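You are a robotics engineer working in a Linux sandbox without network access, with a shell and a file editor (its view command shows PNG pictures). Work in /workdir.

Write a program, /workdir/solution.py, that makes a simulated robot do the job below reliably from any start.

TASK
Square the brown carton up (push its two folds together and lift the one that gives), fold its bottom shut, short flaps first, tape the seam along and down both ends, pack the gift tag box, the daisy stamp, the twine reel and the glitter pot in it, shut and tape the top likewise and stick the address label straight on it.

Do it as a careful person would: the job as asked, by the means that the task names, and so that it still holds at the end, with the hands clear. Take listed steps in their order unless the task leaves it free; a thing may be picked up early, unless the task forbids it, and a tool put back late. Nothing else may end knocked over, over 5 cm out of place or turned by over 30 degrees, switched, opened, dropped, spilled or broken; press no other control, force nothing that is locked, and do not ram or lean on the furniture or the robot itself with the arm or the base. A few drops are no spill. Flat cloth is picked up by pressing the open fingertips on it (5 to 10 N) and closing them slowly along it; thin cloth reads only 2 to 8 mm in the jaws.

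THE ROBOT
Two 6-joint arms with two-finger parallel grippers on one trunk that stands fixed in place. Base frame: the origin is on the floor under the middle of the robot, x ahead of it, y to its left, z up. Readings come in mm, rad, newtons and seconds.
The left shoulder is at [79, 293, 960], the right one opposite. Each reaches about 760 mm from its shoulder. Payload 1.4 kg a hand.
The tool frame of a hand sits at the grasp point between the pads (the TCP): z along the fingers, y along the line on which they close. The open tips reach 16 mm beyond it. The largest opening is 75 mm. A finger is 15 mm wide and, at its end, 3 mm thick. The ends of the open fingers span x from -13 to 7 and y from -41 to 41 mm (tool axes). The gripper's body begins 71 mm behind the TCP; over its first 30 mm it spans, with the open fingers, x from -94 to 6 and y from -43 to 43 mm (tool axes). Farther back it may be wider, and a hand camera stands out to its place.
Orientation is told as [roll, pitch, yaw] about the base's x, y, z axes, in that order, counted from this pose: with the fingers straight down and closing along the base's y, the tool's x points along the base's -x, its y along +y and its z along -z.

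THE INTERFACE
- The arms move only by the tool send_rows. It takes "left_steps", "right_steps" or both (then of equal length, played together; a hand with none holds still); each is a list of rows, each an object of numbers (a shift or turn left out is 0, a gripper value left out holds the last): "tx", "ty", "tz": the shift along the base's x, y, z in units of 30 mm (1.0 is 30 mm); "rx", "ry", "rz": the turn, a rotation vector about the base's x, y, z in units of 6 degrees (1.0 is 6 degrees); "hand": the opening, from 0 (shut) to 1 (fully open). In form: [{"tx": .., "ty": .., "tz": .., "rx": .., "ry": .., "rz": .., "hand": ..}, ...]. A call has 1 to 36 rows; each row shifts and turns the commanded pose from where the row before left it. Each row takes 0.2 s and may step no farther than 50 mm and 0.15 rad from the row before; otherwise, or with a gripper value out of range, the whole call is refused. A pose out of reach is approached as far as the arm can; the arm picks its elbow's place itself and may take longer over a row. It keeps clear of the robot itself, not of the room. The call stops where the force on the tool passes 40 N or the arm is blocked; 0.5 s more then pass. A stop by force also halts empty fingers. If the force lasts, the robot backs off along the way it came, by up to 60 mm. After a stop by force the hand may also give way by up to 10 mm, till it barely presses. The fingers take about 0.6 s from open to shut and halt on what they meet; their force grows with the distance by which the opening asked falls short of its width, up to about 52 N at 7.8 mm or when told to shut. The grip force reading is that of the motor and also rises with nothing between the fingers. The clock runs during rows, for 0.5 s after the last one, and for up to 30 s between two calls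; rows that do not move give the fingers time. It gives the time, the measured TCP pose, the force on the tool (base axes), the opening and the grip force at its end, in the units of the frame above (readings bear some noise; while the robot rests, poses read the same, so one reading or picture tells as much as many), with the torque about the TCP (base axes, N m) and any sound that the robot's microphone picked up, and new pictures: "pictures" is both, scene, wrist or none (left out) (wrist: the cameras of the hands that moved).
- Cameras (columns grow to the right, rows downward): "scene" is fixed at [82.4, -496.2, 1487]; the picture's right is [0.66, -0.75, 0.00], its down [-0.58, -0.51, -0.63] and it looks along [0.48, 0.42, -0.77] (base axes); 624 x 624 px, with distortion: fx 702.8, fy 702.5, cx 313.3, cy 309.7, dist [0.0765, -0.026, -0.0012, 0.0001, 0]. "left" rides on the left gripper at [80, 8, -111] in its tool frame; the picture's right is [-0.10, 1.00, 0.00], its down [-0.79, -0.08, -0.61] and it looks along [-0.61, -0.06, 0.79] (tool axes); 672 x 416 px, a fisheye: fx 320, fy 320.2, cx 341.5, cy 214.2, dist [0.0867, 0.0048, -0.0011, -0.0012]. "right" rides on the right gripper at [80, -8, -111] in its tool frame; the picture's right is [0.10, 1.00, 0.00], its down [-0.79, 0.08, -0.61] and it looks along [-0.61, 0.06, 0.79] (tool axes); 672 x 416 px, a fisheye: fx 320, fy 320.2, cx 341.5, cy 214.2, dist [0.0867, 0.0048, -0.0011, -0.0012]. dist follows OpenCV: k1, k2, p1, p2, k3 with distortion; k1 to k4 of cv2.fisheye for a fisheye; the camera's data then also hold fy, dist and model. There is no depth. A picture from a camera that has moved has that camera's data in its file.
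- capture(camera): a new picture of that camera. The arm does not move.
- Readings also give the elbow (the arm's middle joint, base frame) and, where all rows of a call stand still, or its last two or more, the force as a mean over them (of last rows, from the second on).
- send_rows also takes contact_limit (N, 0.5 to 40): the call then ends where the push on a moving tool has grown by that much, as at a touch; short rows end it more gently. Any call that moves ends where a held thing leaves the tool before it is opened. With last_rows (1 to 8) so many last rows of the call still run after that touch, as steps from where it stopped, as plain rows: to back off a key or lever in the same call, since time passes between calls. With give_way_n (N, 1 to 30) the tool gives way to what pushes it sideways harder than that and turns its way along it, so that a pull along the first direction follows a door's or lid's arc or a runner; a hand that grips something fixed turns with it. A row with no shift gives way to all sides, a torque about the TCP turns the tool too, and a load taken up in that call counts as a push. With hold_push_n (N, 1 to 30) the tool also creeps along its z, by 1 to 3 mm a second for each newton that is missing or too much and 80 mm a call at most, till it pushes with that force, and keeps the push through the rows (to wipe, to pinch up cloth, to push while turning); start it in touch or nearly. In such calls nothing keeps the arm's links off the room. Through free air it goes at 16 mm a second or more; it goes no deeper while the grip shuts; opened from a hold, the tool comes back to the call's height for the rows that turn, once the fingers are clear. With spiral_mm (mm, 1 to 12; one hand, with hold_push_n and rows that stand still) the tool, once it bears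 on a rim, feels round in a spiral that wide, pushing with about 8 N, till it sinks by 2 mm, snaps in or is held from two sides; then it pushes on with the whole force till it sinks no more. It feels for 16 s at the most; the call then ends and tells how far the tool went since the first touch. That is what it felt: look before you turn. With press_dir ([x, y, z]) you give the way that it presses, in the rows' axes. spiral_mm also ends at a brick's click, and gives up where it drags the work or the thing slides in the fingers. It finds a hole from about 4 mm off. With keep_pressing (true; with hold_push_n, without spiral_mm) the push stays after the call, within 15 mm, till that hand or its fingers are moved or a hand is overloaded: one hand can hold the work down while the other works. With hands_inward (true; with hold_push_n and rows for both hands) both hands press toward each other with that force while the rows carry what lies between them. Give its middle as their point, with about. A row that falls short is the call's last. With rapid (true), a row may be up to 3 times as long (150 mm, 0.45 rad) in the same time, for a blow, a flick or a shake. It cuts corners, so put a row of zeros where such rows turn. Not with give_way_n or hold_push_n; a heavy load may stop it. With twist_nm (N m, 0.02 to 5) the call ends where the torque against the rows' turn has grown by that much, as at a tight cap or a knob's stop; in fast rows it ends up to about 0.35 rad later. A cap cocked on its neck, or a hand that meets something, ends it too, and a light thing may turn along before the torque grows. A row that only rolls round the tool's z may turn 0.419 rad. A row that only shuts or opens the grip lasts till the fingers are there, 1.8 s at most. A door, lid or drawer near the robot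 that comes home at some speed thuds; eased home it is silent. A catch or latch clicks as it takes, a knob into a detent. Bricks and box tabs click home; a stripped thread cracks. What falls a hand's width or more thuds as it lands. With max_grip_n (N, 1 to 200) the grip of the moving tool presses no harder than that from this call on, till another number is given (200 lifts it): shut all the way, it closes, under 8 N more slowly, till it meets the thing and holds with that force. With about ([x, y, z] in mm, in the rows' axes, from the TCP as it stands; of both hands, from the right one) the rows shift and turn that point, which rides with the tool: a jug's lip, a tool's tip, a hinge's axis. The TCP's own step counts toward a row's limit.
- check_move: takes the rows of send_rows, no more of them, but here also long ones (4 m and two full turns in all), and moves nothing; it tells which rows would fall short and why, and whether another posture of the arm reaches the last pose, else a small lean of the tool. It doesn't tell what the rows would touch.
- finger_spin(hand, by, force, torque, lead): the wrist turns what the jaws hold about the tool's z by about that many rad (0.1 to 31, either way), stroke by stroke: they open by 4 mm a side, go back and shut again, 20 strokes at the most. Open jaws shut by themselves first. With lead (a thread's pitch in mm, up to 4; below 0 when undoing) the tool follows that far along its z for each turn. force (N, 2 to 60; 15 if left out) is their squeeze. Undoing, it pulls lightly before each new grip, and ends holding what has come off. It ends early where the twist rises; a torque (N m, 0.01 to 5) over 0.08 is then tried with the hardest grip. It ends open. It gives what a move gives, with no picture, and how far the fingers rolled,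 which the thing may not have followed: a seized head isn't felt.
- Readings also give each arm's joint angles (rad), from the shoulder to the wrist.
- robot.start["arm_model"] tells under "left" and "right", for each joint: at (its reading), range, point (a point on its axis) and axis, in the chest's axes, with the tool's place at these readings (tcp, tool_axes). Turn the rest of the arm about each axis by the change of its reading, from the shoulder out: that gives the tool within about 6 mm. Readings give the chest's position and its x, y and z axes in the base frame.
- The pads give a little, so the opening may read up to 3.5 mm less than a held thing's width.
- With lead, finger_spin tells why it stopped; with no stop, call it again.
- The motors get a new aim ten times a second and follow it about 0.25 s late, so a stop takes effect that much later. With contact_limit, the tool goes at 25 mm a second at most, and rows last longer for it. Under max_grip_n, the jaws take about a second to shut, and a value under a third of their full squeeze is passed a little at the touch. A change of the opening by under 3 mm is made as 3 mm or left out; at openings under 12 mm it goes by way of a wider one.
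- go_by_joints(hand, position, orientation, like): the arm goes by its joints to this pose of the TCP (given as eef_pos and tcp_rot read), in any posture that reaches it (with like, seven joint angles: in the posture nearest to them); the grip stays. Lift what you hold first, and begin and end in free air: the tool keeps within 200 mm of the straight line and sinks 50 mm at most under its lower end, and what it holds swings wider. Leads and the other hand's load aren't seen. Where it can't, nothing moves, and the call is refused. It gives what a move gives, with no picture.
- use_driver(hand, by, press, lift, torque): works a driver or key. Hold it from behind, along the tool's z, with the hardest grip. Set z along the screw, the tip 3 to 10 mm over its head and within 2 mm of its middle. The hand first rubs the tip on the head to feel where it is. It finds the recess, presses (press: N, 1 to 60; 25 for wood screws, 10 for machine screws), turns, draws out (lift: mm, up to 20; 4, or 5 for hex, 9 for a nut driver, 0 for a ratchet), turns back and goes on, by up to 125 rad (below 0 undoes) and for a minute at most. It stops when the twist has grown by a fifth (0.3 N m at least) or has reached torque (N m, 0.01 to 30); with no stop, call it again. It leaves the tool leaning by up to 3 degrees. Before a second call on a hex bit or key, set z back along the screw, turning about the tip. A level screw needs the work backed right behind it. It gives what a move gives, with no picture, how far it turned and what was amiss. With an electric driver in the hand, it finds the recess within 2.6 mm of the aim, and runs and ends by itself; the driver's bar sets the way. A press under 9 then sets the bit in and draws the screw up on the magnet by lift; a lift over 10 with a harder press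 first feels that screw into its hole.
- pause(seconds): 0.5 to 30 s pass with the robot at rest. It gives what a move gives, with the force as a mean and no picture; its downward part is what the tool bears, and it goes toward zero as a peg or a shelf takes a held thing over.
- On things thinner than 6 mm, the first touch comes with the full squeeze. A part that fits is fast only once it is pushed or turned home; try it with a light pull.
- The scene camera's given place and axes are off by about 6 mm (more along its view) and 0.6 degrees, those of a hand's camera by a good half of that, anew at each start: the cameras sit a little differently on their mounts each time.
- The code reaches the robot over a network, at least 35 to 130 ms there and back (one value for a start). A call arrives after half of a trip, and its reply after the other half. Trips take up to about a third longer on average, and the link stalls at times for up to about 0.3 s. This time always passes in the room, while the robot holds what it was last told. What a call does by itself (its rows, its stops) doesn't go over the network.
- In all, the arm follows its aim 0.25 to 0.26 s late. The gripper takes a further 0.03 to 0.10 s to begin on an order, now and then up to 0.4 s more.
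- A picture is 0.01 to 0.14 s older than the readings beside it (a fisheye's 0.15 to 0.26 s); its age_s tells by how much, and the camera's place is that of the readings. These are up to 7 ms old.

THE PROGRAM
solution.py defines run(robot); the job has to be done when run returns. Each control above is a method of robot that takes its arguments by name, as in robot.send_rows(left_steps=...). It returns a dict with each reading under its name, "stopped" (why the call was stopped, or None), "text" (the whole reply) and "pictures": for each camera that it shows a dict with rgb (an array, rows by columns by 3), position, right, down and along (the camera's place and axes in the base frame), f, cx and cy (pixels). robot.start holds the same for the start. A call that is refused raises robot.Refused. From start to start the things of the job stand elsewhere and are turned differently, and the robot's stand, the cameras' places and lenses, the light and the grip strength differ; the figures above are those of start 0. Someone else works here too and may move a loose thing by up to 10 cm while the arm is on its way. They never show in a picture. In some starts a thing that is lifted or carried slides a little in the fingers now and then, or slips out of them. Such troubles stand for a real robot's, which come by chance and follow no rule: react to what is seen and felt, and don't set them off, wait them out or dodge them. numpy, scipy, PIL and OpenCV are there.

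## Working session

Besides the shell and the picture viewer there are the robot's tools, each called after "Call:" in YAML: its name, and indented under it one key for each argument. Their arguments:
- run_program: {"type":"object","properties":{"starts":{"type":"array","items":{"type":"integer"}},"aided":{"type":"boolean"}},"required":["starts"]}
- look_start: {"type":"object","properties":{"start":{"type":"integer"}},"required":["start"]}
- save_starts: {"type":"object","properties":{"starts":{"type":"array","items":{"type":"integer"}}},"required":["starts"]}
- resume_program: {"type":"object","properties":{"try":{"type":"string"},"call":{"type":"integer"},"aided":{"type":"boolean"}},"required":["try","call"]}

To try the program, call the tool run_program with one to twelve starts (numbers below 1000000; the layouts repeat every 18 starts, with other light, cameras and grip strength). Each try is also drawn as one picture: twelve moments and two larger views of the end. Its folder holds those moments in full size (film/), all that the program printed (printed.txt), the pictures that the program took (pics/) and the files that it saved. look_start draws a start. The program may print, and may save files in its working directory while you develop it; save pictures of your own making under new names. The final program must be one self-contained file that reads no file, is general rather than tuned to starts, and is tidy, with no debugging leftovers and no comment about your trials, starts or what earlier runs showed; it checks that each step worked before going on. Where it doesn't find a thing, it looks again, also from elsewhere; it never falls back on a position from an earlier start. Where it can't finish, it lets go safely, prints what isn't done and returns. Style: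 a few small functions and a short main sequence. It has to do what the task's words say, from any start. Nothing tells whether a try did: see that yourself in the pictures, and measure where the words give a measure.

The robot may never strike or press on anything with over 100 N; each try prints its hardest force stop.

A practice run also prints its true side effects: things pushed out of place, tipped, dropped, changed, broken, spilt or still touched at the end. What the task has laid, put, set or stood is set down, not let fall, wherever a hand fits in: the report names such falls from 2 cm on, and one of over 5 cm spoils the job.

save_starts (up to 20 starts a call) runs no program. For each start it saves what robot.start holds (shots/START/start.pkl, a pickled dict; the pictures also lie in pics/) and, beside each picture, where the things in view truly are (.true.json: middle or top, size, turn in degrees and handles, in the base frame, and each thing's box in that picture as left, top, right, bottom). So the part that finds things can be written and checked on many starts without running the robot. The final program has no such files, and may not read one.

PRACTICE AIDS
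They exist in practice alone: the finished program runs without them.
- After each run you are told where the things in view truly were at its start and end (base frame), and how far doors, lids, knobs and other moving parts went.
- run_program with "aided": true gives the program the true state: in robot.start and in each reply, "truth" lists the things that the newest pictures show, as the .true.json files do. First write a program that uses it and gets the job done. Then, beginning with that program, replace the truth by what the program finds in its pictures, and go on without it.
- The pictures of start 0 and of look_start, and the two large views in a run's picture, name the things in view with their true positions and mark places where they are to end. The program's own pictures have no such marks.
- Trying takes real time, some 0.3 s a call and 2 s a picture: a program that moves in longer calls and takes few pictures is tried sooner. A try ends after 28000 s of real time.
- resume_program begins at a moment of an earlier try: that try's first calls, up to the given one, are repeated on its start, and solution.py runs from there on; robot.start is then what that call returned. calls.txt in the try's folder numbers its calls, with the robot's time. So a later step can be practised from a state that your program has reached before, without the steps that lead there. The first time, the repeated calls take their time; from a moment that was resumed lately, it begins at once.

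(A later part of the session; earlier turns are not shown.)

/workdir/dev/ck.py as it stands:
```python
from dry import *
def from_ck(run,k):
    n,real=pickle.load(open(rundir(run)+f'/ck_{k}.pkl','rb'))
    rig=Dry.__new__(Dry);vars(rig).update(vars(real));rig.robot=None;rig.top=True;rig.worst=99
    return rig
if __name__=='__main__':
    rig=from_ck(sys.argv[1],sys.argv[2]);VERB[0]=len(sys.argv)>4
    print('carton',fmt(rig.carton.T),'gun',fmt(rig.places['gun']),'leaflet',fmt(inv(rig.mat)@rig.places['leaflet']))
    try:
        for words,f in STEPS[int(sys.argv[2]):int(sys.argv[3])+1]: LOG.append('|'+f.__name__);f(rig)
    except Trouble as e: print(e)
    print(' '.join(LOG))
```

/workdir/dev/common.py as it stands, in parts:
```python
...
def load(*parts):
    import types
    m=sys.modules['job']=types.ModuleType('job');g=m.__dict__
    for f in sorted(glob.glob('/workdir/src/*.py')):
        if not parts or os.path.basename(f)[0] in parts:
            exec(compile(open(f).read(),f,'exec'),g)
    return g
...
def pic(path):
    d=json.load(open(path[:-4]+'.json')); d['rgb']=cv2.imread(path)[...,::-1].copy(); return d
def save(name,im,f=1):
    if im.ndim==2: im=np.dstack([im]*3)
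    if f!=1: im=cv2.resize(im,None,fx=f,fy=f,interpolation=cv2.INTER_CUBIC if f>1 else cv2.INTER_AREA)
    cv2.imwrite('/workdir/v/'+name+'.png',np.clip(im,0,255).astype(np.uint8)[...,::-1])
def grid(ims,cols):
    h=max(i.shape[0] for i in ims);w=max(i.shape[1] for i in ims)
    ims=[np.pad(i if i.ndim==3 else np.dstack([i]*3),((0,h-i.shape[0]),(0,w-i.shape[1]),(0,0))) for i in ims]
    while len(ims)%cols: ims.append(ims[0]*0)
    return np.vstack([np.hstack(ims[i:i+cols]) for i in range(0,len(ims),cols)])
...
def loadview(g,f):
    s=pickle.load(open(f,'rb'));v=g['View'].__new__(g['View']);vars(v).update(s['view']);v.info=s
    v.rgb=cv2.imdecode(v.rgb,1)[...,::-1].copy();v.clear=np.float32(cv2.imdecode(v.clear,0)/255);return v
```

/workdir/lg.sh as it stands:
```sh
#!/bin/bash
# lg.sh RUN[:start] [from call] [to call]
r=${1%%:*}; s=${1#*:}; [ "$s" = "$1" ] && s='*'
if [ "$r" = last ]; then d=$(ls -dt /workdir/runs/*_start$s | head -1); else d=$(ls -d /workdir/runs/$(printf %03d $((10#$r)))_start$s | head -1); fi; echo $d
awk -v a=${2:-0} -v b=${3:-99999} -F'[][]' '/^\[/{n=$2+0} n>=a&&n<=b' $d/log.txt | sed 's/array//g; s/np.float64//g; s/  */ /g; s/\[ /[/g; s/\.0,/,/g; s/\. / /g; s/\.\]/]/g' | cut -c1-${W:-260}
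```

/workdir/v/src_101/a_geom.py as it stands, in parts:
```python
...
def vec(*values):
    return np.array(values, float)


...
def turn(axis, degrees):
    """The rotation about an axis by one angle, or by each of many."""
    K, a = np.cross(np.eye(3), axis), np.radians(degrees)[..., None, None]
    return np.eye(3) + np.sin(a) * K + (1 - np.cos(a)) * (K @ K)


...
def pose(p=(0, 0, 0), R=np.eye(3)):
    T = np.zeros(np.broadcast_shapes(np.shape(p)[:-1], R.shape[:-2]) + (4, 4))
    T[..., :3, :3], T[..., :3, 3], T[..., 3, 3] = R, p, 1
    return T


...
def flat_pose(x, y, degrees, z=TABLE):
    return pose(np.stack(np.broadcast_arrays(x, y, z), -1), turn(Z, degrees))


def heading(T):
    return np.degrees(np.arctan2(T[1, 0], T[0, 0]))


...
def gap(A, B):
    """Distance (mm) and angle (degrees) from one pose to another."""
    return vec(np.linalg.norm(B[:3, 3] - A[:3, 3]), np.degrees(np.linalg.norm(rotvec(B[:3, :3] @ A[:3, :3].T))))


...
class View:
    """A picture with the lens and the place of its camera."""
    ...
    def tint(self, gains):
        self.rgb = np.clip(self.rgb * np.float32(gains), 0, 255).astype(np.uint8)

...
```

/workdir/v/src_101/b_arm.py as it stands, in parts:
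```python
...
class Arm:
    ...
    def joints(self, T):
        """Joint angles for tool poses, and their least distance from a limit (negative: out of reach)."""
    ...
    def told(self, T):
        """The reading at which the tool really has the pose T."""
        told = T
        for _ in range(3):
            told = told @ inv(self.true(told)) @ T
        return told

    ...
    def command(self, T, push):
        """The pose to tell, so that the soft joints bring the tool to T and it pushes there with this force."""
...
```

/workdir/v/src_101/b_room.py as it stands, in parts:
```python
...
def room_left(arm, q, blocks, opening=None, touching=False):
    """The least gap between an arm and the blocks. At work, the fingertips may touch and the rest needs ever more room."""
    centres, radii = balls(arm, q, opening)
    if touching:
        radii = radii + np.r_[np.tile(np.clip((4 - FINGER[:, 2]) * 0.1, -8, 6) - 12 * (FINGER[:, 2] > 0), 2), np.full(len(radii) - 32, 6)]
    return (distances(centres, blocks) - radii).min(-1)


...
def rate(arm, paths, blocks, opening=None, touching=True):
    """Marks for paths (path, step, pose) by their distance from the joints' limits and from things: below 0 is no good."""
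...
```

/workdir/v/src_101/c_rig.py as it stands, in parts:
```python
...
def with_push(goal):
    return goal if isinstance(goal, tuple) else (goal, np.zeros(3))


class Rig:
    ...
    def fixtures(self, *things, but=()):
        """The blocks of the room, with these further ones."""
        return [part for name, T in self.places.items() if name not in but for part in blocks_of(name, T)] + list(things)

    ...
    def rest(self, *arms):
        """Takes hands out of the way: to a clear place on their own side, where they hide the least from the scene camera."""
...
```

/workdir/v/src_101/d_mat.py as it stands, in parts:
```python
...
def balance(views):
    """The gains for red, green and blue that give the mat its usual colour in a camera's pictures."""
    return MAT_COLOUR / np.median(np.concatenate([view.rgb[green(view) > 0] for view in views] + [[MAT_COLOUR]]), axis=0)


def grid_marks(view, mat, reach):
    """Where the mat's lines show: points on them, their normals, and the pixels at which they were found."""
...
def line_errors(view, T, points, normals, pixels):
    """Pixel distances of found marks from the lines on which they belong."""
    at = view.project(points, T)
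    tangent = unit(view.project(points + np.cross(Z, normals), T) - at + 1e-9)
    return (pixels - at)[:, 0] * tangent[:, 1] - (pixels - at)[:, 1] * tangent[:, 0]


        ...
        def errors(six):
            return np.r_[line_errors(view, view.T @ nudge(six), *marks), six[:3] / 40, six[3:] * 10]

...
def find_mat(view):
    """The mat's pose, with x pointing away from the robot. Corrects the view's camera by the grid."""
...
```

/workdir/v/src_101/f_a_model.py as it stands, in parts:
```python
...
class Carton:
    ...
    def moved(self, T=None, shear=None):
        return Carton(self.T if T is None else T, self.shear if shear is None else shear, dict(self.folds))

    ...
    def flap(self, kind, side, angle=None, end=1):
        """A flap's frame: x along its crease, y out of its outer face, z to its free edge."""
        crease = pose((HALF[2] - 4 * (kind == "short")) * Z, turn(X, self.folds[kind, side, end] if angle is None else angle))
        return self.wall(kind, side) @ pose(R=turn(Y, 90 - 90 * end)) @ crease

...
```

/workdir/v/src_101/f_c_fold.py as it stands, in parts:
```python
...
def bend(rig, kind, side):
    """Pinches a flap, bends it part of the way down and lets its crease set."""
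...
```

```bash
cd /workdir; cat src/d_mat.py; ls runs/101_start20/pics | head -5; cd dev; python3 - <<'EOF'
from common import *
a=cv2.imread(sorted(glob.glob('/workdir/runs/101_start20/pics/*scene.png'))[1])[...,::-1]
b=cv2.imread('/workdir/v/a.png')[...,::-1]
print(b.shape)
g=load()
v=loadview(g,glob.glob('/workdir/runs/101_start22/v_0114_trouble.pkl')[0])
save('a',grid([a,v.rgb],2))
EOF
```

```text
# ---------------------------------------------------------------- the cutting mat as a measuring target

MAT = vec(200, 230)
GRID = 20.0
CELLS = GRID * vec(*itertools.product(range(-2, 3), repeat=2))
MAT_COLOUR = vec(83, 130, 108)


def hsv(rgb):
    """Hue in degrees, saturation and value from 0 to 1."""
    return cv2.split(cv2.cvtColor(cv2.GaussianBlur(rgb, (3, 3), 0).astype(np.float32) / 255, cv2.COLOR_RGB2HSV))


def green(view):
    h, s, v = hsv(view.rgb)
    return ((h > 115) & (h < 178) & (s > 0.17) & (v > 0.08)).astype(np.float32)


def balance(views):
    """The gains for red, green and blue that give the mat its usual colour in a camera's pictures."""
    return MAT_COLOUR / np.median(np.concatenate([view.rgb[green(view) > 0] for view in views] + [[MAT_COLOUR]]), axis=0)


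def grid_marks(view, mat, reach):
    """Where the mat's lines show: points on them, their normals, and the pixels at which they were found."""
    nx, ny = np.round(MAT / GRID - 1, 1)
    xs, ys = GRID * np.arange(-nx, nx + 0.1), GRID * np.arange(-ny, ny + 0.1)
    points = [(x, y + GRID / 2, 0) for x in xs for y in ys[:-1]]
    normals = [X] * len(points)
    points += [(x + GRID / 2, y, 0) for x in xs[:-1] for y in ys]
    normals += [Y] * (len(points) - len(normals))
    points, normals = np.array(points), np.array(normals)
    across = np.arange(-reach - 3, reach + 3.01, 0.5)
    along = np.cross(Z, normals)[:, None, None] * np.linspace(-6, 6, 9)[:, None]
    patch = apply(mat, points[:, None, None] + normals[:, None, None] * across[:, None, None] + along)
    clear = view.sample(green(view), patch).mean((1, 2)) > 0.97
    light = np.log(view.sample(view.rgb.astype(np.float32).sum(2), patch).mean(2) + 1)
    light = cv2.GaussianBlur(light, (0, 0), 1.2, sigmaY=0.01)
    ridge = light[:, 6:-6] - (light[:, :-12] + light[:, 12:]) / 2
    top = np.clip(ridge.argmax(1), 1, ridge.shape[1] - 2)
    a, b, c = (ridge[np.arange(len(top)), top + k] for k in (-1, 0, 1))
    offset = across[6:-6][top] + 0.25 * (a - c) / np.minimum(a - 2 * b + c, -1e-6)
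    found, beside = (view.project(apply(mat, points + normals * (offset[:, None] + k))) for k in (0, GRID))
    good = clear & (b > 0.02) & (b >= a) & (b >= c) & (np.linalg.norm(found - beside, axis=1) > 7)
    return apply(mat, points[good]), normals[good] @ mat[:3, :3].T, found[good]


def line_errors(view, T, points, normals, pixels):
    """Pixel distances of found marks from the lines on which they belong."""
    at = view.project(points, T)
    tangent = unit(view.project(points + np.cross(Z, normals), T) - at + 1e-9)
    return (pixels - at)[:, 0] * tangent[:, 1] - (pixels - at)[:, 1] * tangent[:, 0]


def lock_on_grid(view, mat, reaches=(7, 4, 3)):
    """Moves the view's camera till the grid fits. Returns the marks that fit."""
    for reach in reaches:
        marks = grid_marks(view, mat, reach)
        if len(marks[0]) < 25:
            return None

        def errors(six):
            return np.r_[line_errors(view, view.T @ nudge(six), *marks), six[:3] / 40, six[3:] * 10]

        fit = least_squares(errors, np.zeros(6), loss="cauchy", f_scale=reach / 6, x_scale=[1, 1, 1, 0.003, 0.003, 0.003])
        view.T = view.T @ nudge(fit.x)
    good = np.abs(fit.fun[:-6]) < 1.0
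    return [part[good] for part in marks] if good.sum() >= 25 and good.mean() > 0.7 else None


def find_mat(view):
    """The mat's pose, with x pointing away from the robot. Corrects the view's camera by the grid."""
    xs, ys = np.arange(0, 1100, 2.0), np.arange(-700, 800, 2.0)
    seen = view.rectify(green(view), pose((0, 0, TABLE)), xs, ys) > 0.5
    seen = cv2.morphologyEx(seen.astype(np.uint8), cv2.MORPH_OPEN, np.ones((3, 3)))
    rows, cols = np.nonzero(seen)
    if len(rows) < 3000:
        return None
    points = np.column_stack([xs[cols], ys[rows]])[::3]
    best = 0, None
    for degrees in np.arange(-70, 70, 0.5):
        R = turn(Z, degrees)[:2, :2]
        score, middle = 0, []
        for values, half in zip((points @ R).T, MAT.astype(int)):
            counts = np.bincount((values + 1500).astype(int), minlength=3000).astype(float)
            rise = np.convolve(counts, np.r_[np.ones(6), -2 * np.ones(6)], "same")
            fall = np.convolve(counts, np.r_[-2 * np.ones(6), np.ones(6)], "same")
            both = rise[:-2 * half] + fall[2 * half:] + 0.1 * (counts.cumsum()[2 * half:] - counts.cumsum()[:-2 * half])
            score += both.max()
            middle.append(both.argmax() + half - 1500)
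        if score > best[0]:
            best = score, flat_pose(*R @ middle, degrees)
    mat = best[1]
    if not lock_on_grid(view, mat):
        return None
    slip = view.told @ inv(view.T)
    yaw = flat_pose(0, 0, heading(slip), 0)
    moved = np.mean([apply(slip, p) - apply(yaw, p) for p in (mat[:3, 3], view.T[:3, 3])], axis=0)
    back = pose(moved * (1, 1, 0), yaw[:3, :3])
    view.T = back @ view.T
    return back @ mat


def tan(view):
    h, s, v = hsv(view.rgb)
    return ((h > 15) & (h < 55) & (s > 0.2) & (v > 0.15)).astype(np.float32)


def mat_map(view, mat):
    """The table seen from above, 2 mm a pixel: 1 on the bare mat, -1 off it, 0 where unknown."""
    span = np.arange(-500, 500, 2.0)
    chart = view.rectify(green(view) - tan(view), mat, span, span)
    chart[np.abs(span) > MAT[1]] = -1
    chart[:, np.abs(span) > MAT[0]] = -1
    return chart


def catch_grid(view, mat, doubt):
    """Tries tilts, turns and heights of the camera till the mat's lines fall on one lattice, and shifts that onto the grid."""
    light = np.log(view.rgb.astype(np.float32).sum(2) + 1)
    ridge = cv2.GaussianBlur(light, (0, 0), 0.8) - cv2.GaussianBlur(light, (0, 0), 2.5)
    T = inv(mat) @ view.T
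    rows, cols = np.nonzero((ridge > 0.012) & (cv2.erode(green(view), np.ones((11, 11))) > 0))
    if len(rows) < 300:
        return False
    rays = view.rays(np.column_stack([cols, rows])) @ mat[:3, :3]
    rays = rays[-rays[:, 2] > T[2, 3] / 520]
    rays = rays[::len(rays) // 700 + 1].astype(np.float32)
    tilts, best = np.arange(-doubt, doubt + 0.1), (-1,)
    trials = [(turn(Z, yaw), T[2, 3] + lift) for yaw in tilts[::2] for lift in range(-21, 22, 7)]
    spread = np.float32([R[:2, :2] * height * 2 * np.pi / GRID for R, height in trials])
    for R in (turn(X, a) @ turn(Y, b) for a in tilts for b in tilts):
        d = rays @ R.T.astype(np.float32)
        phase = spread @ (d[:, :2] / -d[:, 2:]).T
        waves = np.cos(phase).sum(2) + 1j * np.sin(phase).sum(2)
        k = np.abs(waves).sum(1).argmax()
        if np.abs(waves[k]).sum() > best[0]:
            best = np.abs(waves[k]).sum(), trials[k][0] @ R, trials[k][1], np.angle(waves[k])
    _, R, height, phase = best
    place = T[:2, 3] + wrap(MAT - phase * GRID / (2 * np.pi) - T[:2, 3], GRID)
    view.T = mat @ pose((*place, height), R @ T[:3, :3])
    return True


def outline_scores(view, mat, chart):
    """How well the bare part of the mat fits the chart, for each shift of the camera by whole cells."""
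    kind = (green(view) - tan(view))[2::4, 2::4]
    rows, cols = np.nonzero(kind)
    hits = apply(inv(mat), view.at_height(np.column_stack([cols, rows]) * 4 + 2, TABLE))[:, :2]
    return vec(*[ndimage.map_coordinates(chart, ((hits + shift + 500) / 2).T[::-1], order=0) @ kind[rows, cols] for shift in CELLS])


def lock_hand_view(view, mat):
    """Finds a hand camera's true pose from the mat's lines, but for a shift by whole cells. Tells whether they fit."""
    marks = catch_grid(view, mat, 8) and lock_on_grid(view, mat, (5, 3, 3))
    return marks and len(marks[0]) > 60 and line_errors(view, view.T, *marks).std() < 0.33
000_left.json
000_left.png
000_right.json
000_right.png
000_scene.json
(380, 1520, 3)
```

View /workdir/v/a.png

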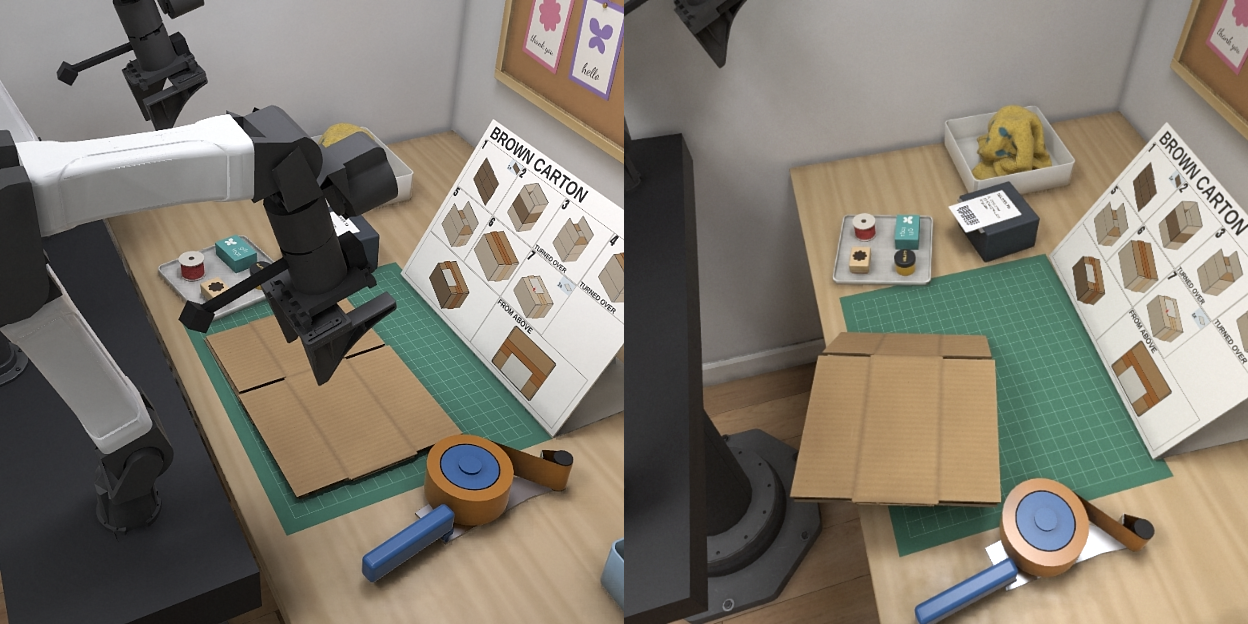

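```bash
cd /workdir/dev; cat > t87.py <<'EOF'
from common import *
g=load();globals().update({k:v for k,v in g.items() if k[:2]!='__'})
for d in sorted(glob.glob('/workdir/runs/101_start*')):
    v=View(pic(sorted(glob.glob(d+'/pics/*scene.png'))[1])); v.tint(balance([v]))
    m=find_mat(v); marks=grid_marks(v,m,3)
    print(d[-7:],m[:2,3].round(),'%.1f'%heading(m),'camera moved',(v.T-v.told)[:3,3].round(1),gap(v.T,v.told).round(1),len(marks[0]),'%.2f'%line_errors(v,v.T,*marks).std())
EOF
python3 t87.py; grep -h "left \|right " ../runs/101_start*/log.txt | grep -v "plan\|STOPP\|TROUB" | cut -c1-120
```

```text
start18 [ 541. -135.] 0.1 camera moved [-2.   4.4  2.9] [5.7 0.9] 244 0.06
start19 [ 415. -121.] 0.0 camera moved [3.  3.4 1.9] [4.9 0.8] 213 0.10
start20 [ 438. -133.] 1.0 camera moved [-19.7  10.4  -9.5] [24.2  3. ] 144 0.54
start21 [ 532. -145.] -0.6 camera moved [-1.1 -1.4  4.3] [4.6 0.3] 233 0.08
start22 [ 551. -189.] -3.0 camera moved [27.6  1.8 36.2] [45.5  3.9] 235 0.63
start26 [ 484. -184.] 0.6 camera moved [-0.3  2.8  3.7] [4.6 0.4] 321 0.12
start27 [ 470. -132.] 0.2 camera moved [-1.5  6.2  2.3] [6.8 0.9] 281 0.08
start28 [ 382. -147.] 0.2 camera moved [-0.4 -1.2 -2.8] [3.  0.2] 223 0.14
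start30 [434. -91.] -0.0 camera moved [-0.3  1.8  8.3] [8.5 0.4] 220 0.07
start31 [551. 206.] 45.0 camera moved [-5.3 -2.1  9.9] [11.5  0.9] 259 0.07
start33 [ 570. -185.] 0.2 camera moved [ 4.  -2.7 12.9] [13.8  0.7] 246 0.06
start35 [ 474. -193.] 0.2 camera moved [0.9 1.4 7.9] [8.1 0.3] 227 0.08
[28] left 8 8 [ 0.3 -0.5 -0.  -0.6 -0.7 -2.1] [ 1.3 -4.2  1.3] [ 4.   9.1 -1.4]
[55] right 8 8 [ 0.3 -0.7  0.1 -0.1 -1.2 -3.4] [1.4 0.7 2.6] [ 6.8 12.  -0.8]
[28] left 8 7 [-0.1 -1.1  0.3 -3.1  1.8 -0.4] [ 4.7 -0.9 -2.8] [-13.4  21.1  -0.5]
[55] right 8 8 [ 0.1 -0.4  0.   1.4 -0.3 -3.9] [ 0.  -0.6 -0.6] [ 8.8 26.3 -0.4]
[28] left 8 8 [ 0.6 -0.3 -0.3  1.4  0.6 -1.6] [0.9 2.2 4.6] [  1.5 -43.9  -1.8]
[55] right 8 7 [ 0.5 -0.5  0.2  0.4 -0.6 -2.4] [ 1.9 -2.6  1. ] [ 11.7 -39.6  -0.2]
[28] left 8 8 [-0.7 -0.5 -0.1 -0.2  2.7  1. ] [-0.1 -2.5 -2.4] [ 1.   1.5 -0.4]
[55] right 8 8 [-0.6 -0.8  0.3  1.7  1.7 -0.2] [-1.9 -0.4 -2. ] [ 5.3  1.1 -1.5]
[28] left 8 8 [-1.6 -0.4  0.3  2.5 -0.4 -0.1] [-1.2 -3.2  1.2] [ 4.1 31.7 -2.4]
[55] right 8 8 [-1.6 -0.3 -0.3 -3.4 -0.1  4.3] [-1.2  0.8  4.2] [-54.   30.1   4.3]
[28] left 8 8 [ 0.4 -0.4  0.2  1.5  0.5  2.5] [ 0.3 -1.2  2.1] [-0.2  3.  -2.2]
[55] right 8 8 [ 0.2 -0.6 -0.1 -1.3  0.6 -3.4] [-0.5  2.9 -1. ] [-4.7  9.5  0.6]
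[28] left 8 8 [-0.1 -0.2  0.2  3.2  2.7  0.9] [-1.1 -1.   4.6] [-3.9  7.3 -1.9]
[55] right 8 8 [ 0.  -0.6 -0.   2.3  1.4 -1.9] [-2.2 -2.1 -6.7] [-3.7  9.3 -1.4]
[28] left 8 8 [ 0.3 -0.7  0.   1.7 -1.   0.3] [-2.6 -0.7 -3.1] [ 2.1 -1.7 -2.7]
[52] right 7 7 [ 0.4 -0.4  0.4  2.7 -2.5  3.4] [-0.8  4.7 13.2] [12.8 -0.6 -2. ]
[28] left 8 8 [-0.1 -0.5 -0.1  0.9  0.6  2. ] [-2.  -2.1  0.7] [1.  2.6 0.4]
[55] right 8 8 [-0.2 -0.7 -0.1 -3.   0.2  2.7] [3.6 2.6 7.3] [-14.    3.7  -0.3]
[28] left 8 8 [-0.  -0.6  0.3  0.   0.8  0.2] [ 0.1 -2.7 -7.5] [ 2.  -1.2 -0.7]
[55] right 8 6 [-0.2 -0.6  0.3  2.3 -1.  -0.5] [ 1.7 -3.4 -1.2] [ 9.   5.8 -1.7]
[28] left 8 8 [ 0.2 -0.4  0.   2.   0.5  1.3] [-0.2 -0.  -1.7] [11.2  6.5 -2.1]
[55] right 8 8 [ 0.1 -0.5  0.   2.5  0.7 -2.7] [-0.5 -1.5  8.6] [16.5  7.9  0.3]
[28] left 8 7 [-0.1 -0.4 -0.3 -2.8  0.3 -2.6] [-1.5 -1.8  7.8] [-25.7   7.1   2.6]
[55] right 8 8 [ 0.2 -0.5 -0.2  1.7 -0.3  2.8] [-2.4  2.4  2.1] [-2.8 -1.3 -1.4]
```

```bash
cd /workdir; W=200 ./lg.sh 101:19 255 335 | grep -v "fit\|CHECKP\|approach\| [lr] \["; sed -n 305,313p runs/101_start19/trace.txt | cut -c1-300; cd dev; DRAW=1 python3 sheet.py 101:19 trouble 2>&1 | tail -3
```

```text
/workdir/runs/101_start19
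[260] located [400.7 -83.8 867 ] shear -1.0 moved [2.1 0.6] err [1.7 23.5 1 ] -0.3 tilt 90 flaps [111 87 0 0] lb87 bb-5 rb86 lw87
[260] ===== fold the bottom's long flaps
[261] located [400.6 -83.9 867 ] shear -1.0 moved [0.1 0 ] err [1.7 23.5 1 ] -0.3 tilt 90 flaps [111 87 0 0] lb87 bb-5 rb86 lw87
[261] rehearsed trial [0] 1.3
[261] plan left 104.9 11.3 fold_longs/shift/hold
[268] pinched [2.6]
[274] located [431.4 -122.6 867 ] shear -1.5 moved [4.1 1.9] err [1.1 24.4 1 ] -0.4 tilt 90 flaps [111 87 0 0] bb-3 lb86 rb86 lw87
[275] plan right 101.4 8.4 fold_longs/ready_gun/swing_gun/take_gun/reach_for/way_to
[278] find gun hand score 0.66 moved [1.6 1.3] err [-1.6 20.9] 0.1
[280] gun width 21.8 3.7339017324456864e-16
[290] find gun scene score 0.83 moved [4.3 0.4]
[290] plan left 106.9 6.9 fold_longs/fold_both_longs/bend
[296] pinched [2.6]
[299] [380 -205 866] -40.0 90 lb87 bb56 rb88 lw89 bent
[304] located [430.2 -124.2 867 ] shear -0.3 moved [2 1.4] err [0.7 24 1 ] -0.9 tilt 90 flaps [111 87 33 0] lb87 bb31 rb87 lw89
[304] plan left -0.9 -0.9 fold_longs/fold_both_longs/bend
[310] pinched [2.6]
[311] STOPPED stopped in row 20 (left hand): the arm was blocked; the commanded pose is now the measured one fold_longs/fold_both_longs/bend
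[311] TROUBLE a hand was stopped: stopped in row 20 (left hand): the arm was blocked; the commanded pose is now the measured one persist/fold_longs/fold_both_longs/bend/go/expect
[312] [380 -212 876] -41.0 93 lb88 fb52 bb30 rb86 lw89 trouble
[319] located [435.4 -119.9 867 ] shear -0.1 moved [6.8 8.8] err [0.9 23.5 1 ] -0.6 tilt 90 flaps [111 87 33 0] 
[319] rehearsed trial [20] -1.4
[319] plan left 102.6 9.0 fold_longs/shift/hold
[326] pinched [0.0]
[326] TROUBLE the fingers missed the flap persist/fold_longs/shift/hold/pinch/expect
[327] [376 -193 866] -49.0 90 fb24 lb86 bb30 rb86 lw89 trouble
[334] located [435.4 -119.9 867 ] shear 0.0 moved [0 0] err [0.9 23.4 1 ] -0.6 tilt 90 flaps [111 87 33 0] 
[334] TROUBLE there is no place where the hands can do the work persist/fold_longs/rehearsed/rehearsed
[335] [376 -193 866] -49.0 90 trouble
305 t=634.7 send_rows [('left_steps', 3)] fold_longs/fold_both_longs/bend/pinch/grip stopped=None L [366.0, -30.0, 965.6] F[2.3, -2.1, -1.3] w33.7 
306 t=638.1 send_rows [('left_steps', 12)] fold_longs/fold_both_longs/bend/pinch/approach/travel stopped=None L [286.0, -114.2, 986.8] F[-2.5, 3.4, -0.8] w33.7 
307 t=639.0 send_rows [('left_steps', 1)] fold_longs/fold_both_longs/bend/pinch/approach/travel/move stopped=None L [288.9, -116.2, 987.0] F[-0.2, 0.3, -0.1] w33.7 
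308 t=639.0 capture [('camera', 'scene')] fold_longs/fold_both_longs/bend/pinch/approach/look stopped=None  
309 t=641.4 send_rows [('left_steps', 5)] fold_longs/fold_both_longs/bend/pinch stopped=None L [318.4, -141.5, 970.6] F[-4.2, 5.7, -0.6] w33.7 
310 t=643.1 send_rows [('left_steps', 5)] fold_longs/fold_both_longs/bend/pinch/grip stopped=None L [318.6, -141.9, 971.0] F[-1.5, 3.6, -0.7] w2.6 
311 t=648.4 send_rows [('left_steps', 20)] fold_longs/fold_both_longs/bend stopped=stopped in row 20 (left hand): the arm was blocked; the commanded pose is now the measured one L [352.6, -108.1, 949.9] F[-0.7, 0.3, 0.4] w2.6 stops so far: 1 | stopped in row 20 (left hand): the arm was blocked; the 
312 t=648.4 capture [('camera', 'scene')] troubled/snap/look stopped=None  
313 t=649.9 send_rows [('left_steps', 3), ('max_grip_n', 200)] withdraw/grip stopped=None L [352.5, -108.2, 949.7] F[-0.6, 0.6, -0.3] w25.7 stops so far: 1
/workdir/runs/101_start19 5
```

View /workdir/v/a.png

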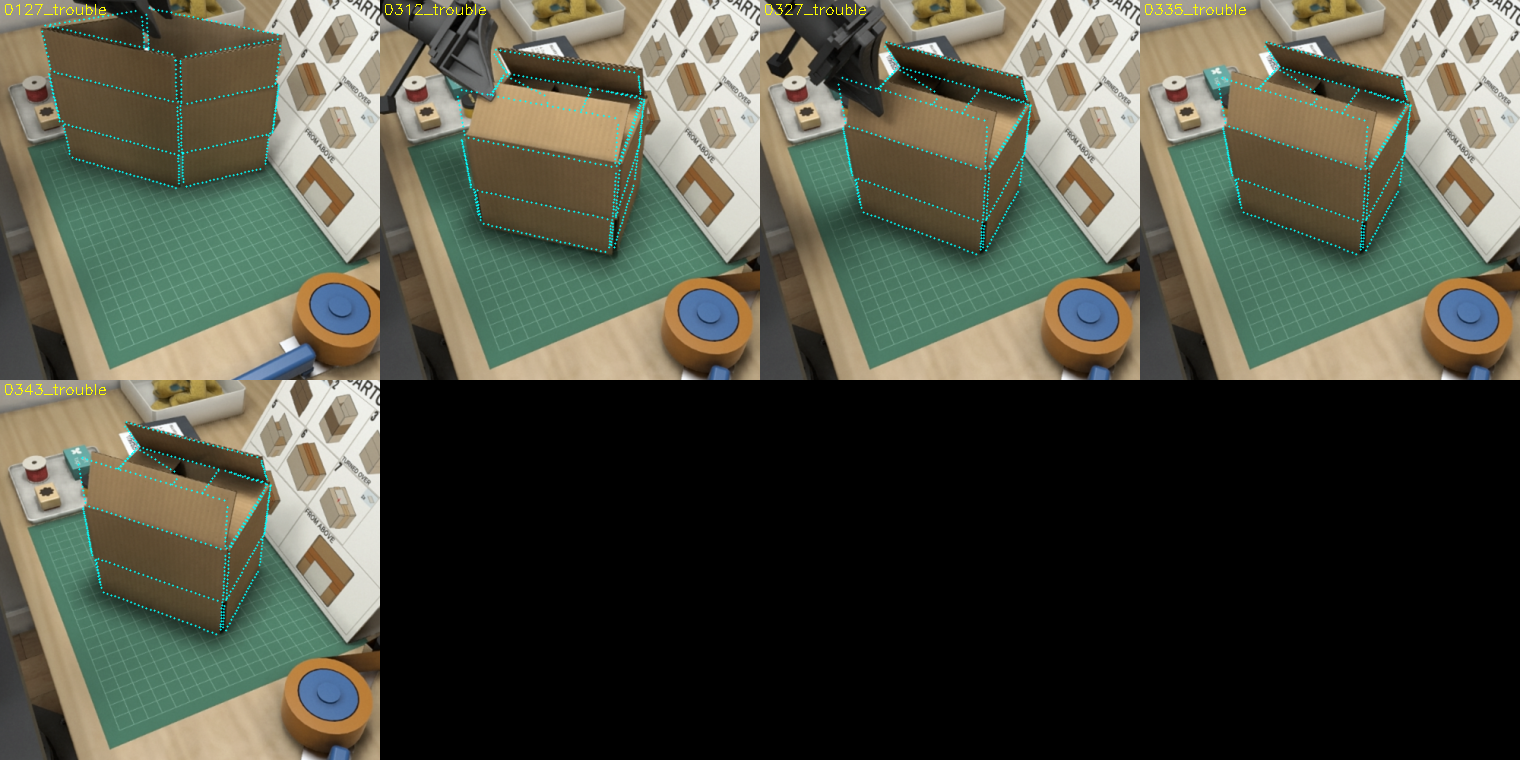

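```bash
cd /workdir/dev; cat > t88.py <<'EOF'
from ck import *
names=['finger']*32+['hand']*12+['cam']*5+['wrist']*3+['fore']*4+['upper']*3
rig=from_ck('101:19',6)
def study(rig,side,top=56):
    carton,kind=rig.carton,'long'
    angles, folded = vec(0, 0, 20, 40, top, 32, 32), carton.moved()
    folded.folds[kind, side, 1] = angles
    places = list(itertools.product(range(-60, 61, 30), range(-50, 51, 10)))
    places += [(end * 92, end * yaw) for end in (1, -1) for yaw in range(0, 91, 10)]
    opts=[(a,y,r) for a,y in places for r in (0,180)]
    grips = np.array([pose((along, 0, 61), turn(Y, yaw) @ turn(X, 180) @ turn(Z, roll)) for along, yaw,roll in opts])
    paths = carton.flap(kind, side, angles) @ grips[:, None] @ pose(-np.r_[45, np.zeros(5), 45][:, None] * Z)
    blocks = rig.fixtures(*folded.blocks(but=[(kind, side, 1)]))
    op=np.r_[0.45, 0.45, 0, 0, 0, 0.35, 0.35]
    for arm in rig.arms:
        q,m=arm.joints(paths); gaps=room_left(arm,q,blocks,op,True)
        marks=np.minimum((m.min(1)-0.04)*60,gaps.min(1))
        for k in np.argsort(-marks)[:4]:
            print(arm.side,opts[k],'margin',((m[k]-0.04)*60).round(),'gap',gaps[k].round(),'q',np.degrees(q[k,1]).round(),np.degrees(q[k,4]).round())
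rig.carton.T=flat_pose(430,-124,49,867); rig.carton.folds['long',1,1]=33
study(rig,-1)
print('top'); rig.carton.T=flat_pose(430,-124,49,793); 
for k in rig.carton.folds:
    if k[2]==-1: rig.carton.folds[k]=90
study(rig,-1)
print(np.degrees(rig.left.errors[:6]))
EOF
python3 t88.py
```

```text
left (92, 70, 0) margin [47. 54. 47. 40. 35. 43. 34.] gap [27. 21. 23. 22.  1. 24. 22.] q [-67.  10.  31. -19.  24.  -9.] [-45.  15.  49. -52. -13. -55.]
left (92, 80, 0) margin [36. 45. 39. 33. 21. 36. 26.] gap [-5. 11. 11. 10. 10. 10. -6.] q [-68.  11.  40. -40.  26.  -5.] [-49.  18.  53. -65.  -0. -56.]
left (92, 60, 0) margin [61. 65. 57. 48. 43. 52. 45.] gap [ 60.  42.  44.  19. -10.  24.  44.] q [-65.  12.  20.   0.  21. -13.] [-41.  15.  42. -39. -24. -52.]
left (92, 30, 0) margin [23. 28. 43. 53. 36. 52. 45.] gap [ 71.  61.  44.   6. -11.  17.  35.] q [-61.  32. -24.  54.  10. -18.] [-36.  26.  10.  11. -49. -32.]
right (-60, 50, 180) margin [ 17.   7.   9.  -2. -22.   9.  -6.] gap [ 54.  27.  21.  -7. -22.  -0.   7.] q [  36.    8.   29.   39.  -48. -109.] [  40.   53.  -21.  107.  -57. -100.]
right (-30, 50, 180) margin [ 26.  16.  17.  -7. -25.   3. -11.] gap [ 51.  27.  17.  -6. -22.  -2.   7.] q [  42.    8.   28.   46.  -49. -101.] [ 44.  53. -21. 110. -54. -95.]
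right (0, 50, 180) margin [ 19.  25.  11. -11. -28.  -3. -15.] gap [ 56.  22.  16.  -3. -16.   3.  13.] q [ 48.   9.  26.  53. -50. -92.] [ 48.  54. -21. 113. -51. -91.]
right (92, 70, 180) margin [-12.   1. -10. -22. -30. -17. -27.] gap [21. 23. 21. 18. 16. 19.  3.] q [ 68.  30.  17.  84. -63. -45.] [ 65.  53.  -8. 115. -56. -74.]
top
left (92, 30, 0) margin [41. 47. 60. 53. 36. 62. 60.] gap [ 71.  49.  44.   6. -11.  17.  35.] q [-61.  33.  -9.  37.  10. -18.] [-36.  34.  16.  -3. -49. -32.]
left (92, 40, 0) margin [60. 65. 70. 59. 43. 64. 60.] gap [ 50.  24.  36.   8. -13.  18.  37.] q [-63.  26.   6.  20.  14. -17.] [-37.  31.  29. -24. -43. -41.]
left (92, 20, 0) margin [21. 25. 42. 49. 32. 49. 42.] gap [ 64.  61.  43.  -0. -13.  15.  34.] q [-60.  42. -27.  55.   6. -18.] [-36.  41.   1.  20. -54. -20.]
left (60, 50, 0) margin [70. 73. 67. 59. 51. 62. 55.] gap [ 24.  25.  34.  -4. -14.  10.  29.] q [-62.  27.  10.   5.  16. -14.] [-39.  34.  29. -37. -34. -48.]
right (0, 50, 180) margin [ 36.  25.  25.   2. -17.  12.  -1.] gap [ 56.  22.  16.  -3. -16.   3.  13.] q [ 48.  18.  35.  36. -50. -92.] [ 48.  61. -18. 102. -51. -91.]
right (30, 50, 180) margin [ 29.  34.  20.  -2. -20.   7.  -5.] gap [38. 28. 22. -3. -2.  7. 18.] q [ 53.  20.  32.  43. -50. -83.] [ 52.  62. -19. 105. -47. -87.]
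right (-30, 50, 180) margin [ 26.  16.  17.   7. -14.  17.   4.] gap [ 51.  27.  17.  -6. -22.  -2.   7.] q [  42.   17.   37.   28.  -49. -101.] [ 44.  61. -18.  99. -54. -95.]
right (-60, 50, 180) margin [ 17.   7.   9.  12. -10.  11.   9.] gap [ 54.  27.  21.  -7. -22.  -0.   7.] q [  36.   17.   38.   21.  -48. -109.] [  40.   60.  -18.   96.  -57. -100.]
[-0.08 -1.06  0.3  -3.11  1.84 -0.43]
```

```bash
cd /workdir/dev; cat > t89.py <<'EOF'
from ck import *
rig=from_ck('101:19',6)
s=pickle.load(open('/workdir/runs/101_start19/v_0304_carton.pkl','rb')); rig.carton=s['seen']; rig.places=s['places']
t=pickle.load(open('/workdir/runs/101_start19/v_0312_trouble.pkl','rb'))
print('real q',np.degrees(t['arms']['left'][1]).round(1))
def follow(paths,*a,**k):
    for arm,path in paths.items():
        for p in path:
            T,push=with_push(p); C=arm.command(T,push)
            print(np.degrees(arm.joints(arm.told(T))[0]).round(),np.degrees(arm.joints(C)[0]).round(),T[:3,3].round(),gap(arm.told(T),C).round(),arm.push,arm.point.round())
rig.follow=follow
VERB[0]=True
bend(rig,'long',-1)
EOF
python3 t89.py; grep "^311 " ../runs/101_start19/calls.txt ../runs/101_start19/trace.txt | cut -c1-600
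```

```text
real q [-46.   19.7  41.5 -48.9 -13.3 -54.8]
       either bend left -0.9 -0.9
[-66.  15.  24. -15.  22.  -9.] [-66.  16.  24. -15.  22.  -9.] [ 310. -122.  979.] [6. 1.] [0. 0. 0.] [-3.  0. 16.]
[-66.  15.  24. -15.  22.  -9.] [-66.  19.  27.  -5.  21.  -9.] [ 310. -122.  979.] [85. 15.] [-0. -0. -6.] [ 26.   0. 107.]
[-58.  13.  31. -22.   8. -24.] [-58.  15.  34. -12.   7. -24.] [ 324. -106.  975.] [83. 15.] [-0.   -0.   -5.88] [ 26.   0. 107.]
[-51.  14.  37. -34.  -5. -41.] [-50.  18.  40. -24.  -5. -39.] [336. -92. 965.] [91. 16.] [-0.   -0.   -5.86] [ 26.   0. 107.]
[-46.  20.  42. -48. -13. -55.] [-46.  23.  44. -37. -13. -53.] [343. -84. 952.] [89. 16.] [-0. -0. -6.] [ 26.   0. 107.]
[-53.  13.  35. -29.  -0. -34.] [-54.  14.  36. -21.   0. -33.] [331. -97. 970.] [53. 10.] [-0. -0. -4.] [ 26.   0. 107.]
[-53.  13.  35. -29.  -0. -34.] [-54.  13.  34. -28.   0. -33.] [331. -97. 970.] [6. 1.] [0. 0. 0.] [ 26.   0. 107.]
[-54.   3.  43. -27.  -0. -34.] [-54.   2.  44. -26.   0. -34.] [305. -64. 983.] [3. 0.] [0. 0. 0.] [-3.  0. 16.]
../runs/101_start19/calls.txt:311 648.4 s send_rows
../runs/101_start19/trace.txt:311 t=648.4 send_rows [('left_steps', 20)] fold_longs/fold_both_longs/bend stopped=stopped in row 20 (left hand): the arm was blocked; the commanded pose is now the measured one L [352.6, -108.1, 949.9] F[-0.7, 0.3, 0.4] w2.6 stops so far: 1 | stopped in row 20 (left hand): the arm was blocked; the commanded pose is now the measured one
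```

```bash
cd /workdir/dev; cat > t90.py <<'EOF'
from ck import *
rig=from_ck('101:28',11); rig.rest(*rig.arms)
def mark(rig,side,fine=False,top=56):
    carton,kind=rig.carton,'long'
    angles, folded = vec(0, 0, 20, 40, top, 32, 32), carton.moved()
    folded.folds[kind, side, 1] = angles
    places = list(itertools.product(range(-60, 61, 30), range(-50, 51, 10),[61]))
    places += [(end * a, end * yaw,h) for end in (1, -1) for yaw in range(0, 101, 5 if fine else 10) for a in ((92,100) if fine else (92,)) for h in ((61,68,50) if fine else (61,))]
    opts=[(a,y,h,r) for a,y,h in places for r in (0,180)]
    grips = np.array([pose((along, 0, h), turn(Y, yaw) @ turn(X, 180) @ turn(Z, roll)) for along, yaw,h,roll in opts])
    back=25 if fine else 45
    paths = carton.flap(kind, side, angles) @ grips[:, None] @ pose(-np.r_[back+10*fine, np.zeros(5), back+10*fine][:, None] * Z)
    blocks = rig.fixtures(*folded.blocks(but=[(kind, side, 1)]))
    out=[]
    for arm in rig.arms:
        m=rate(arm,paths,blocks,np.r_[0.45, 0.45, 0, 0, 0, 0.35, 0.35]); out.append((m.max(),arm.side[0],opts[m.argmax()]))
    return '%5.1f %s%-18s'%max(out)
for z in (793,867):
  for x,y,h in ((430,-124,49),(400,-156,62),(400,-120,55),(400,-80,60),(440,-160,50),(480,-50,58)):
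    c=rig.carton; c.T=flat_pose(x,y,h,z)
    for k in c.folds:
        if k[2]==-1: c.folds[k]=90*(z<800)
    o=[]
    for fine in (False,True):
      for first in (1,-1):
        c.folds['long',1,1]=c.folds['long',-1,1]=0
        a=mark(rig,first,fine); c.folds['long',first,1]=32; o.append(a+mark(rig,-first,fine))
    print(x,y,h,z,'\n   ',' | '.join(o[:2]),'\n   ',' | '.join(o[2:]))
EOF
python3 t90.py
```

```text
430 -124 49 793 
      4.2 r(-60, -40, 61, 0) -11.9 l(92, 40, 61, 0)    | -18.1 l(92, 60, 61, 0)     3.4 r(-60, -50, 61, 0)  
      6.4 l(-100, -65, 61, 180) -9.9 l(100, 30, 61, 0)   | -12.0 l(92, 80, 61, 0)     6.0 l(-100, -65, 61, 180)
400 -156 62 793 
      4.4 r(-60, -40, 61, 0)  -0.8 r(60, 50, 61, 180)  |  -0.6 r(30, 40, 61, 180)   3.2 r(-92, -20, 61, 0)  
      4.4 r(-60, -40, 61, 0)  -2.7 r(30, 50, 61, 180)  |  -2.7 r(30, 50, 61, 180)   4.0 r(-92, -20, 50, 0) 
400 -120 55 793 
      5.5 r(-60, -40, 61, 0) -11.9 l(92, 40, 61, 0)    | -19.7 l(0, 50, 61, 0)      4.0 r(-92, -20, 61, 0)  
      5.8 r(-60, -40, 61, 0)  -9.9 l(100, 30, 61, 0)   | -13.6 l(100, 45, 68, 0)    5.4 r(-100, -20, 50, 0)
400 -80 60 793 
      5.0 r(-60, -40, 61, 0) -11.9 l(92, 40, 61, 0)    | -15.1 l(92, 10, 61, 0)     3.7 r(-92, -20, 61, 0)  
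      5.3 r(-60, -40, 61, 0)  -9.9 l(100, 30, 61, 0)   | -13.6 l(100, 45, 68, 0)    5.1 r(-92, -20, 50, 0) 
440 -160 50 793 
      6.1 r(-60, -40, 61, 0) -11.4 l(92, 60, 61, 0)    | -11.4 l(92, 80, 61, 0)     5.9 r(-92, -40, 61, 0)  
      6.7 l(-100, -65, 61, 180) -1.2 l(92, 85, 68, 0)    |  -1.2 l(92, 85, 68, 0)     6.7 l(-100, -65, 50, 180)
480 -50 58 793 
      5.8 l(-92, -70, 61, 180) -8.3 l(92, 70, 61, 0)    |  -4.0 l(92, 70, 61, 0)     4.9 l(-92, -70, 61, 180) 
      6.8 l(-100, -65, 50, 180)  1.7 l(100, 70, 50, 0)   |   3.5 l(100, 70, 50, 0)    6.6 l(-100, -65, 50, 180)
430 -124 49 867 
      7.4 l(-92, -80, 61, 180) -3.9 l(92, 80, 61, 0)    |  -3.9 l(92, 80, 61, 0)     7.0 l(-92, -80, 61, 180) 
      8.6 l(-100, -75, 68, 180)  2.0 l(100, 70, 50, 0)   |   4.8 l(100, 70, 50, 0)    7.9 l(-100, -75, 61, 180)
400 -156 62 867 
      6.3 l(-92, -70, 61, 180) -8.3 l(92, 70, 61, 0)    |  -4.0 l(92, 70, 61, 0)     5.6 r(-60, -50, 61, 0)  
      6.8 l(-100, -70, 68, 180) -1.6 l(100, 75, 68, 0)   |   1.3 l(100, 70, 61, 0)    6.7 l(-100, -70, 61, 180)
400 -120 55 867 
      6.9 l(-92, -80, 61, 180) -8.3 l(92, 70, 61, 0)    |  -4.0 l(92, 70, 61, 0)     6.8 l(-92, -80, 61, 180) 
      7.9 l(-100, -70, 61, 180) -1.6 l(100, 75, 68, 0)   |   1.2 l(100, 70, 61, 0)    7.6 l(-100, -70, 50, 180)
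400 -80 60 867 
      6.5 l(-92, -70, 61, 180) -8.3 l(92, 70, 61, 0)    |  -4.0 l(92, 70, 61, 0)     5.3 l(-92, -70, 61, 180) 
      7.5 l(-100, -70, 68, 180) -1.6 l(100, 75, 68, 0)   |   1.2 l(100, 70, 61, 0)    6.9 l(-100, -70, 61, 180)
440 -160 50 867 
      7.8 l(-92, -80, 61, 180) -0.1 l(92, 80, 61, 0)    |  -0.1 l(92, 80, 61, 0)     7.4 l(-92, -80, 61, 180) 
      8.9 l(-100, -75, 68, 180)  2.8 l(100, 80, 68, 0)   |   5.3 l(100, 75, 61, 0)    8.1 l(-100, -75, 61, 180)
480 -50 58 867 
      7.2 l(-92, -80, 61, 180)  3.1 l(92, 90, 61, 0)    |   5.2 l(92, 80, 61, 0)     6.8 l(-92, -80, 61, 180) 
      8.4 l(-100, -75, 68, 180)  5.4 l(100, 80, 50, 0)   |   6.3 l(100, 75, 50, 0)    7.6 l(-100, -75, 61, 180)
```

```bash
cd /workdir; W=200 ./lg.sh 101:30 515 586 | grep -v "CHECKP\|approach" | sed 's/np.int64//g'; cd dev; DRAW=1 python3 sheet.py 101:30 515-575 2>&1 | tail -3
```

```text
/workdir/runs/101_start30
[515] [404 -176 866] -40.0 90 lb90 bb90 fb90 rb90 lw87 r [-0.1 -0.6 -3.5] [4.5 -3.9 -0.6] l [1 1.1 -0.9] [-1.6 1.3 -17.2]
[515] [404 -176 866] -40.0 90 lb90 bb90 fb90 rb90 lw87 roller [0.6 120.8 8.5] th 225 F [-4.3 4 -0.8] , rip rip rip, rip rip rip rip
[516] [404 -176 866] -40.0 90 lb90 bb90 fb90 rb90 lw87 down
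[516] plan right 109.4 9.4 tape_end/run_tape/tape/roll
[519] [404 -176 866] -40.0 90 lb90 bb90 fb90 rb90 lw87 r [0.3 -4.1 -4.5] [4.9 -3.2 -1.3] l [1.1 1.1 -0.5] [-1.3 1.1 -17.4]
[522] [404 -176 866] -40.0 90 lb90 bb90 fb90 rb90 lw88 r [1.5 -9.4 -8.1] [4.2 -2.5 -2.3] l [0.8 1.3 -1.2] [-0.8 0.7 -18 ]
[522] [404 -176 866] -40.0 90 lb90 bb90 fb90 rb90 lw88 roller [6.2 127.7 13.1] th 255 F [-7.1 2.7 -3.2] snap
[522] sounds heard: snap
[522] plan right 110.0 10.0 tape_end/run_tape/tape/roll
[524] [404 -176 866] -40.0 90 lb90 bb90 fb90 rb90 lw88 r [1.5 2.5 -0 ] [0.7 0.7 -0.7] l [0.8 1.1 -1.3] [0 -0 -18.9]
[524] [404 -176 866] -40.0 90 lb90 bb90 fb90 rb90 lw88 roller [-2.9 150 15 ] th 255 F [-1.2 -0.5 -6.4] snap
[525] [404 -176 866] -40.0 90 lb90 bb90 fb90 rb90 lw88 cut
[535] fit 18 [(-2, (221), (30))]
[535] located [455 -114.8 867 ] shear -2.2 moved [0.9 0.1] err [-0.6 4.4 1 ] -0.0 tilt 90 flaps [90 90 90 90] 
[536] taped 1.0
[536] ===== turn the carton over
[537] fit 18 [(-2, (221), (30))]
[537] located [455 -114.8 867 ] shear -2.2 moved [0 0] err [-0.6 4.4 1 ] -0.0 tilt 90 flaps [90 90 90 90] 
[537] rehearsed trial [2] 1.5
[537] plan right 96.4 1.5 turn_over/tip_over
[537] plan left 76.8 4.8 turn_over/tip_over
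[545] fit 18 [(-2, (94), (10))]
[548] [403 -178 866] -39.0 90 bb90 fb90 lb90 rb90 lw88 r [-0.7 -0.1 -0 ] [2.3 2.7 0 ] l [4.8 4.5 -0.5] [-2.3 -2.7 0 ]
[549] [403 -174 866] -37.0 90 bb90 fb90 lb90 rb90 lw88 r [-0.9 -0.8 -2.9] [2 2.8 0.6] l [2.7 2.2 3.4] [-1.9 -2.9 -0.7]
[550] [407 -166 866] -35.0 90 bb90 fb90 lb90 rb90 lw88 r [0.1 -4 -7.3] [1.7 2.9 0.9] l [7 5.4 2.7] [-1.6 -2.9 -1.1]
[551] [411 -157 866] -35.0 90 bb90 fb90 lb90 rb90 lw88 r [-1.8 -3.8 -3.9] [1.6 2.9 0.8] l [12.9 8.5 7.2] [-1 -3 -1.8]
[552] [416 -146 866] -36.0 90 bb90 lb90 fb90 rb90 lw88 r [-1.4 -3.9 -4.7] [1.3 2.8 1.1] l [5.5 5.8 7.1] [0.2 -3.1 -2.3]
[553] [421 -133 866] -36.0 90 bb90 lb90 fb90 rb90 lw88 r [-0.4 -3.4 -6.4] [1 2.5 1.5] l [1.2 3.5 10.2] [0.8 -2.9 -2.7]
[554] [429 -119 866] -37.0 90 lb90 bb90 fb90 rb90 lw88 r [-1.5 -2.8 -9.4] [0.9 2.2 1.6] l [-0.8 1.3 11.5] [1 -2.7 -2.9]
[555] [434 -109 866] -37.0 90 fb90 lb90 bb90 rb90 lw88 r [-2.5 -3 -12 ] [0.8 2 1.7] l [-1.8 -0.1 6.3] [1.1 -2.4 -3 ]
[556] [435 -107 866] -37.0 90 fb90 lb90 bb90 rb90 lw88 76.0 [2.4 -2.4 7.6] [3.6 -1.9 -8.8]
[557] [438 -104 866] -35.0 90 fb90 lb90 bb90 rb90 lw88 82.0 [-2 -1.8 -4 ] [1.5 1.8 2.6]
[558] [434 -110 866] -35.0 90 fb90 lb90 bb90 rb90 ft4 lw88 87.0 [-2.2 0.1 -14.3] [2.5 -2.2 4.1]
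[559] [432 -113 866] -35.0 89 fb90 lb90 bb90 rb90 ft5 lw88 90.0 [-4.1 1.3 -21.2] [1.2 -0.4 4.2]
[560] [435 -109 866] -35.0 90 fb90 lb90 bb90 rb90 lw88 90.0 [-2.2 -1.6 0 ] [3 0.2 4.9]
[563] fit 18 [(-1, (149), (112))]
[563] fit 114 [(-1, (149), (112)), (-1, (210), (43)), (-3, (185), (36)), (-4, (184), (39))]
[563] located [463.2 -62.4 818.5] shear -0.8 moved [29.6 19.7] err [27.3 47.2 29.3] -0.1 tilt 90 flaps [0 0 0 0] 
[563] plan left 99.6 3.9 turn_over/stand_up
[570] fit 18 [(-1, (202), (47))]
[570] fit 114 [(-1, (202), (47)), (-1, (202), (47))]
[572] pinched [0.0]
[572] TROUBLE the fingers missed the flap persist/turn_over/stand_up/pinch/expect
[573] [414 -135 866] -36.0 90 bb90 lb90 rb90 fb90 lw88 trouble
[580] fit 18 [(0, (207), (51))]
[580] fit 114 [(0, (207), (51)), (0, (211), (52))]
[580] located [442.9 -89.9 818.6] shear 0.0 moved [34.2 1 ] err [28.9 45.1 29.3] -0.1 tilt 90 flaps [0 0 0 0] 
[580] plan left 99.7 4.7 turn_over/stand_up
[583] fit 18 [(0, (203), (46))]
[583] fit 114 [(0, (203), (46)), (0, (203), (46))]
[585] pinched [0.0]
[585] TROUBLE the fingers missed the flap persist/turn_over/stand_up/pinch/expect
[586] [394 -159 866] -37.0 90 bb90 rb90 lb90 fb90 lw88 trouble
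/workdir/runs/101_start30 6
```

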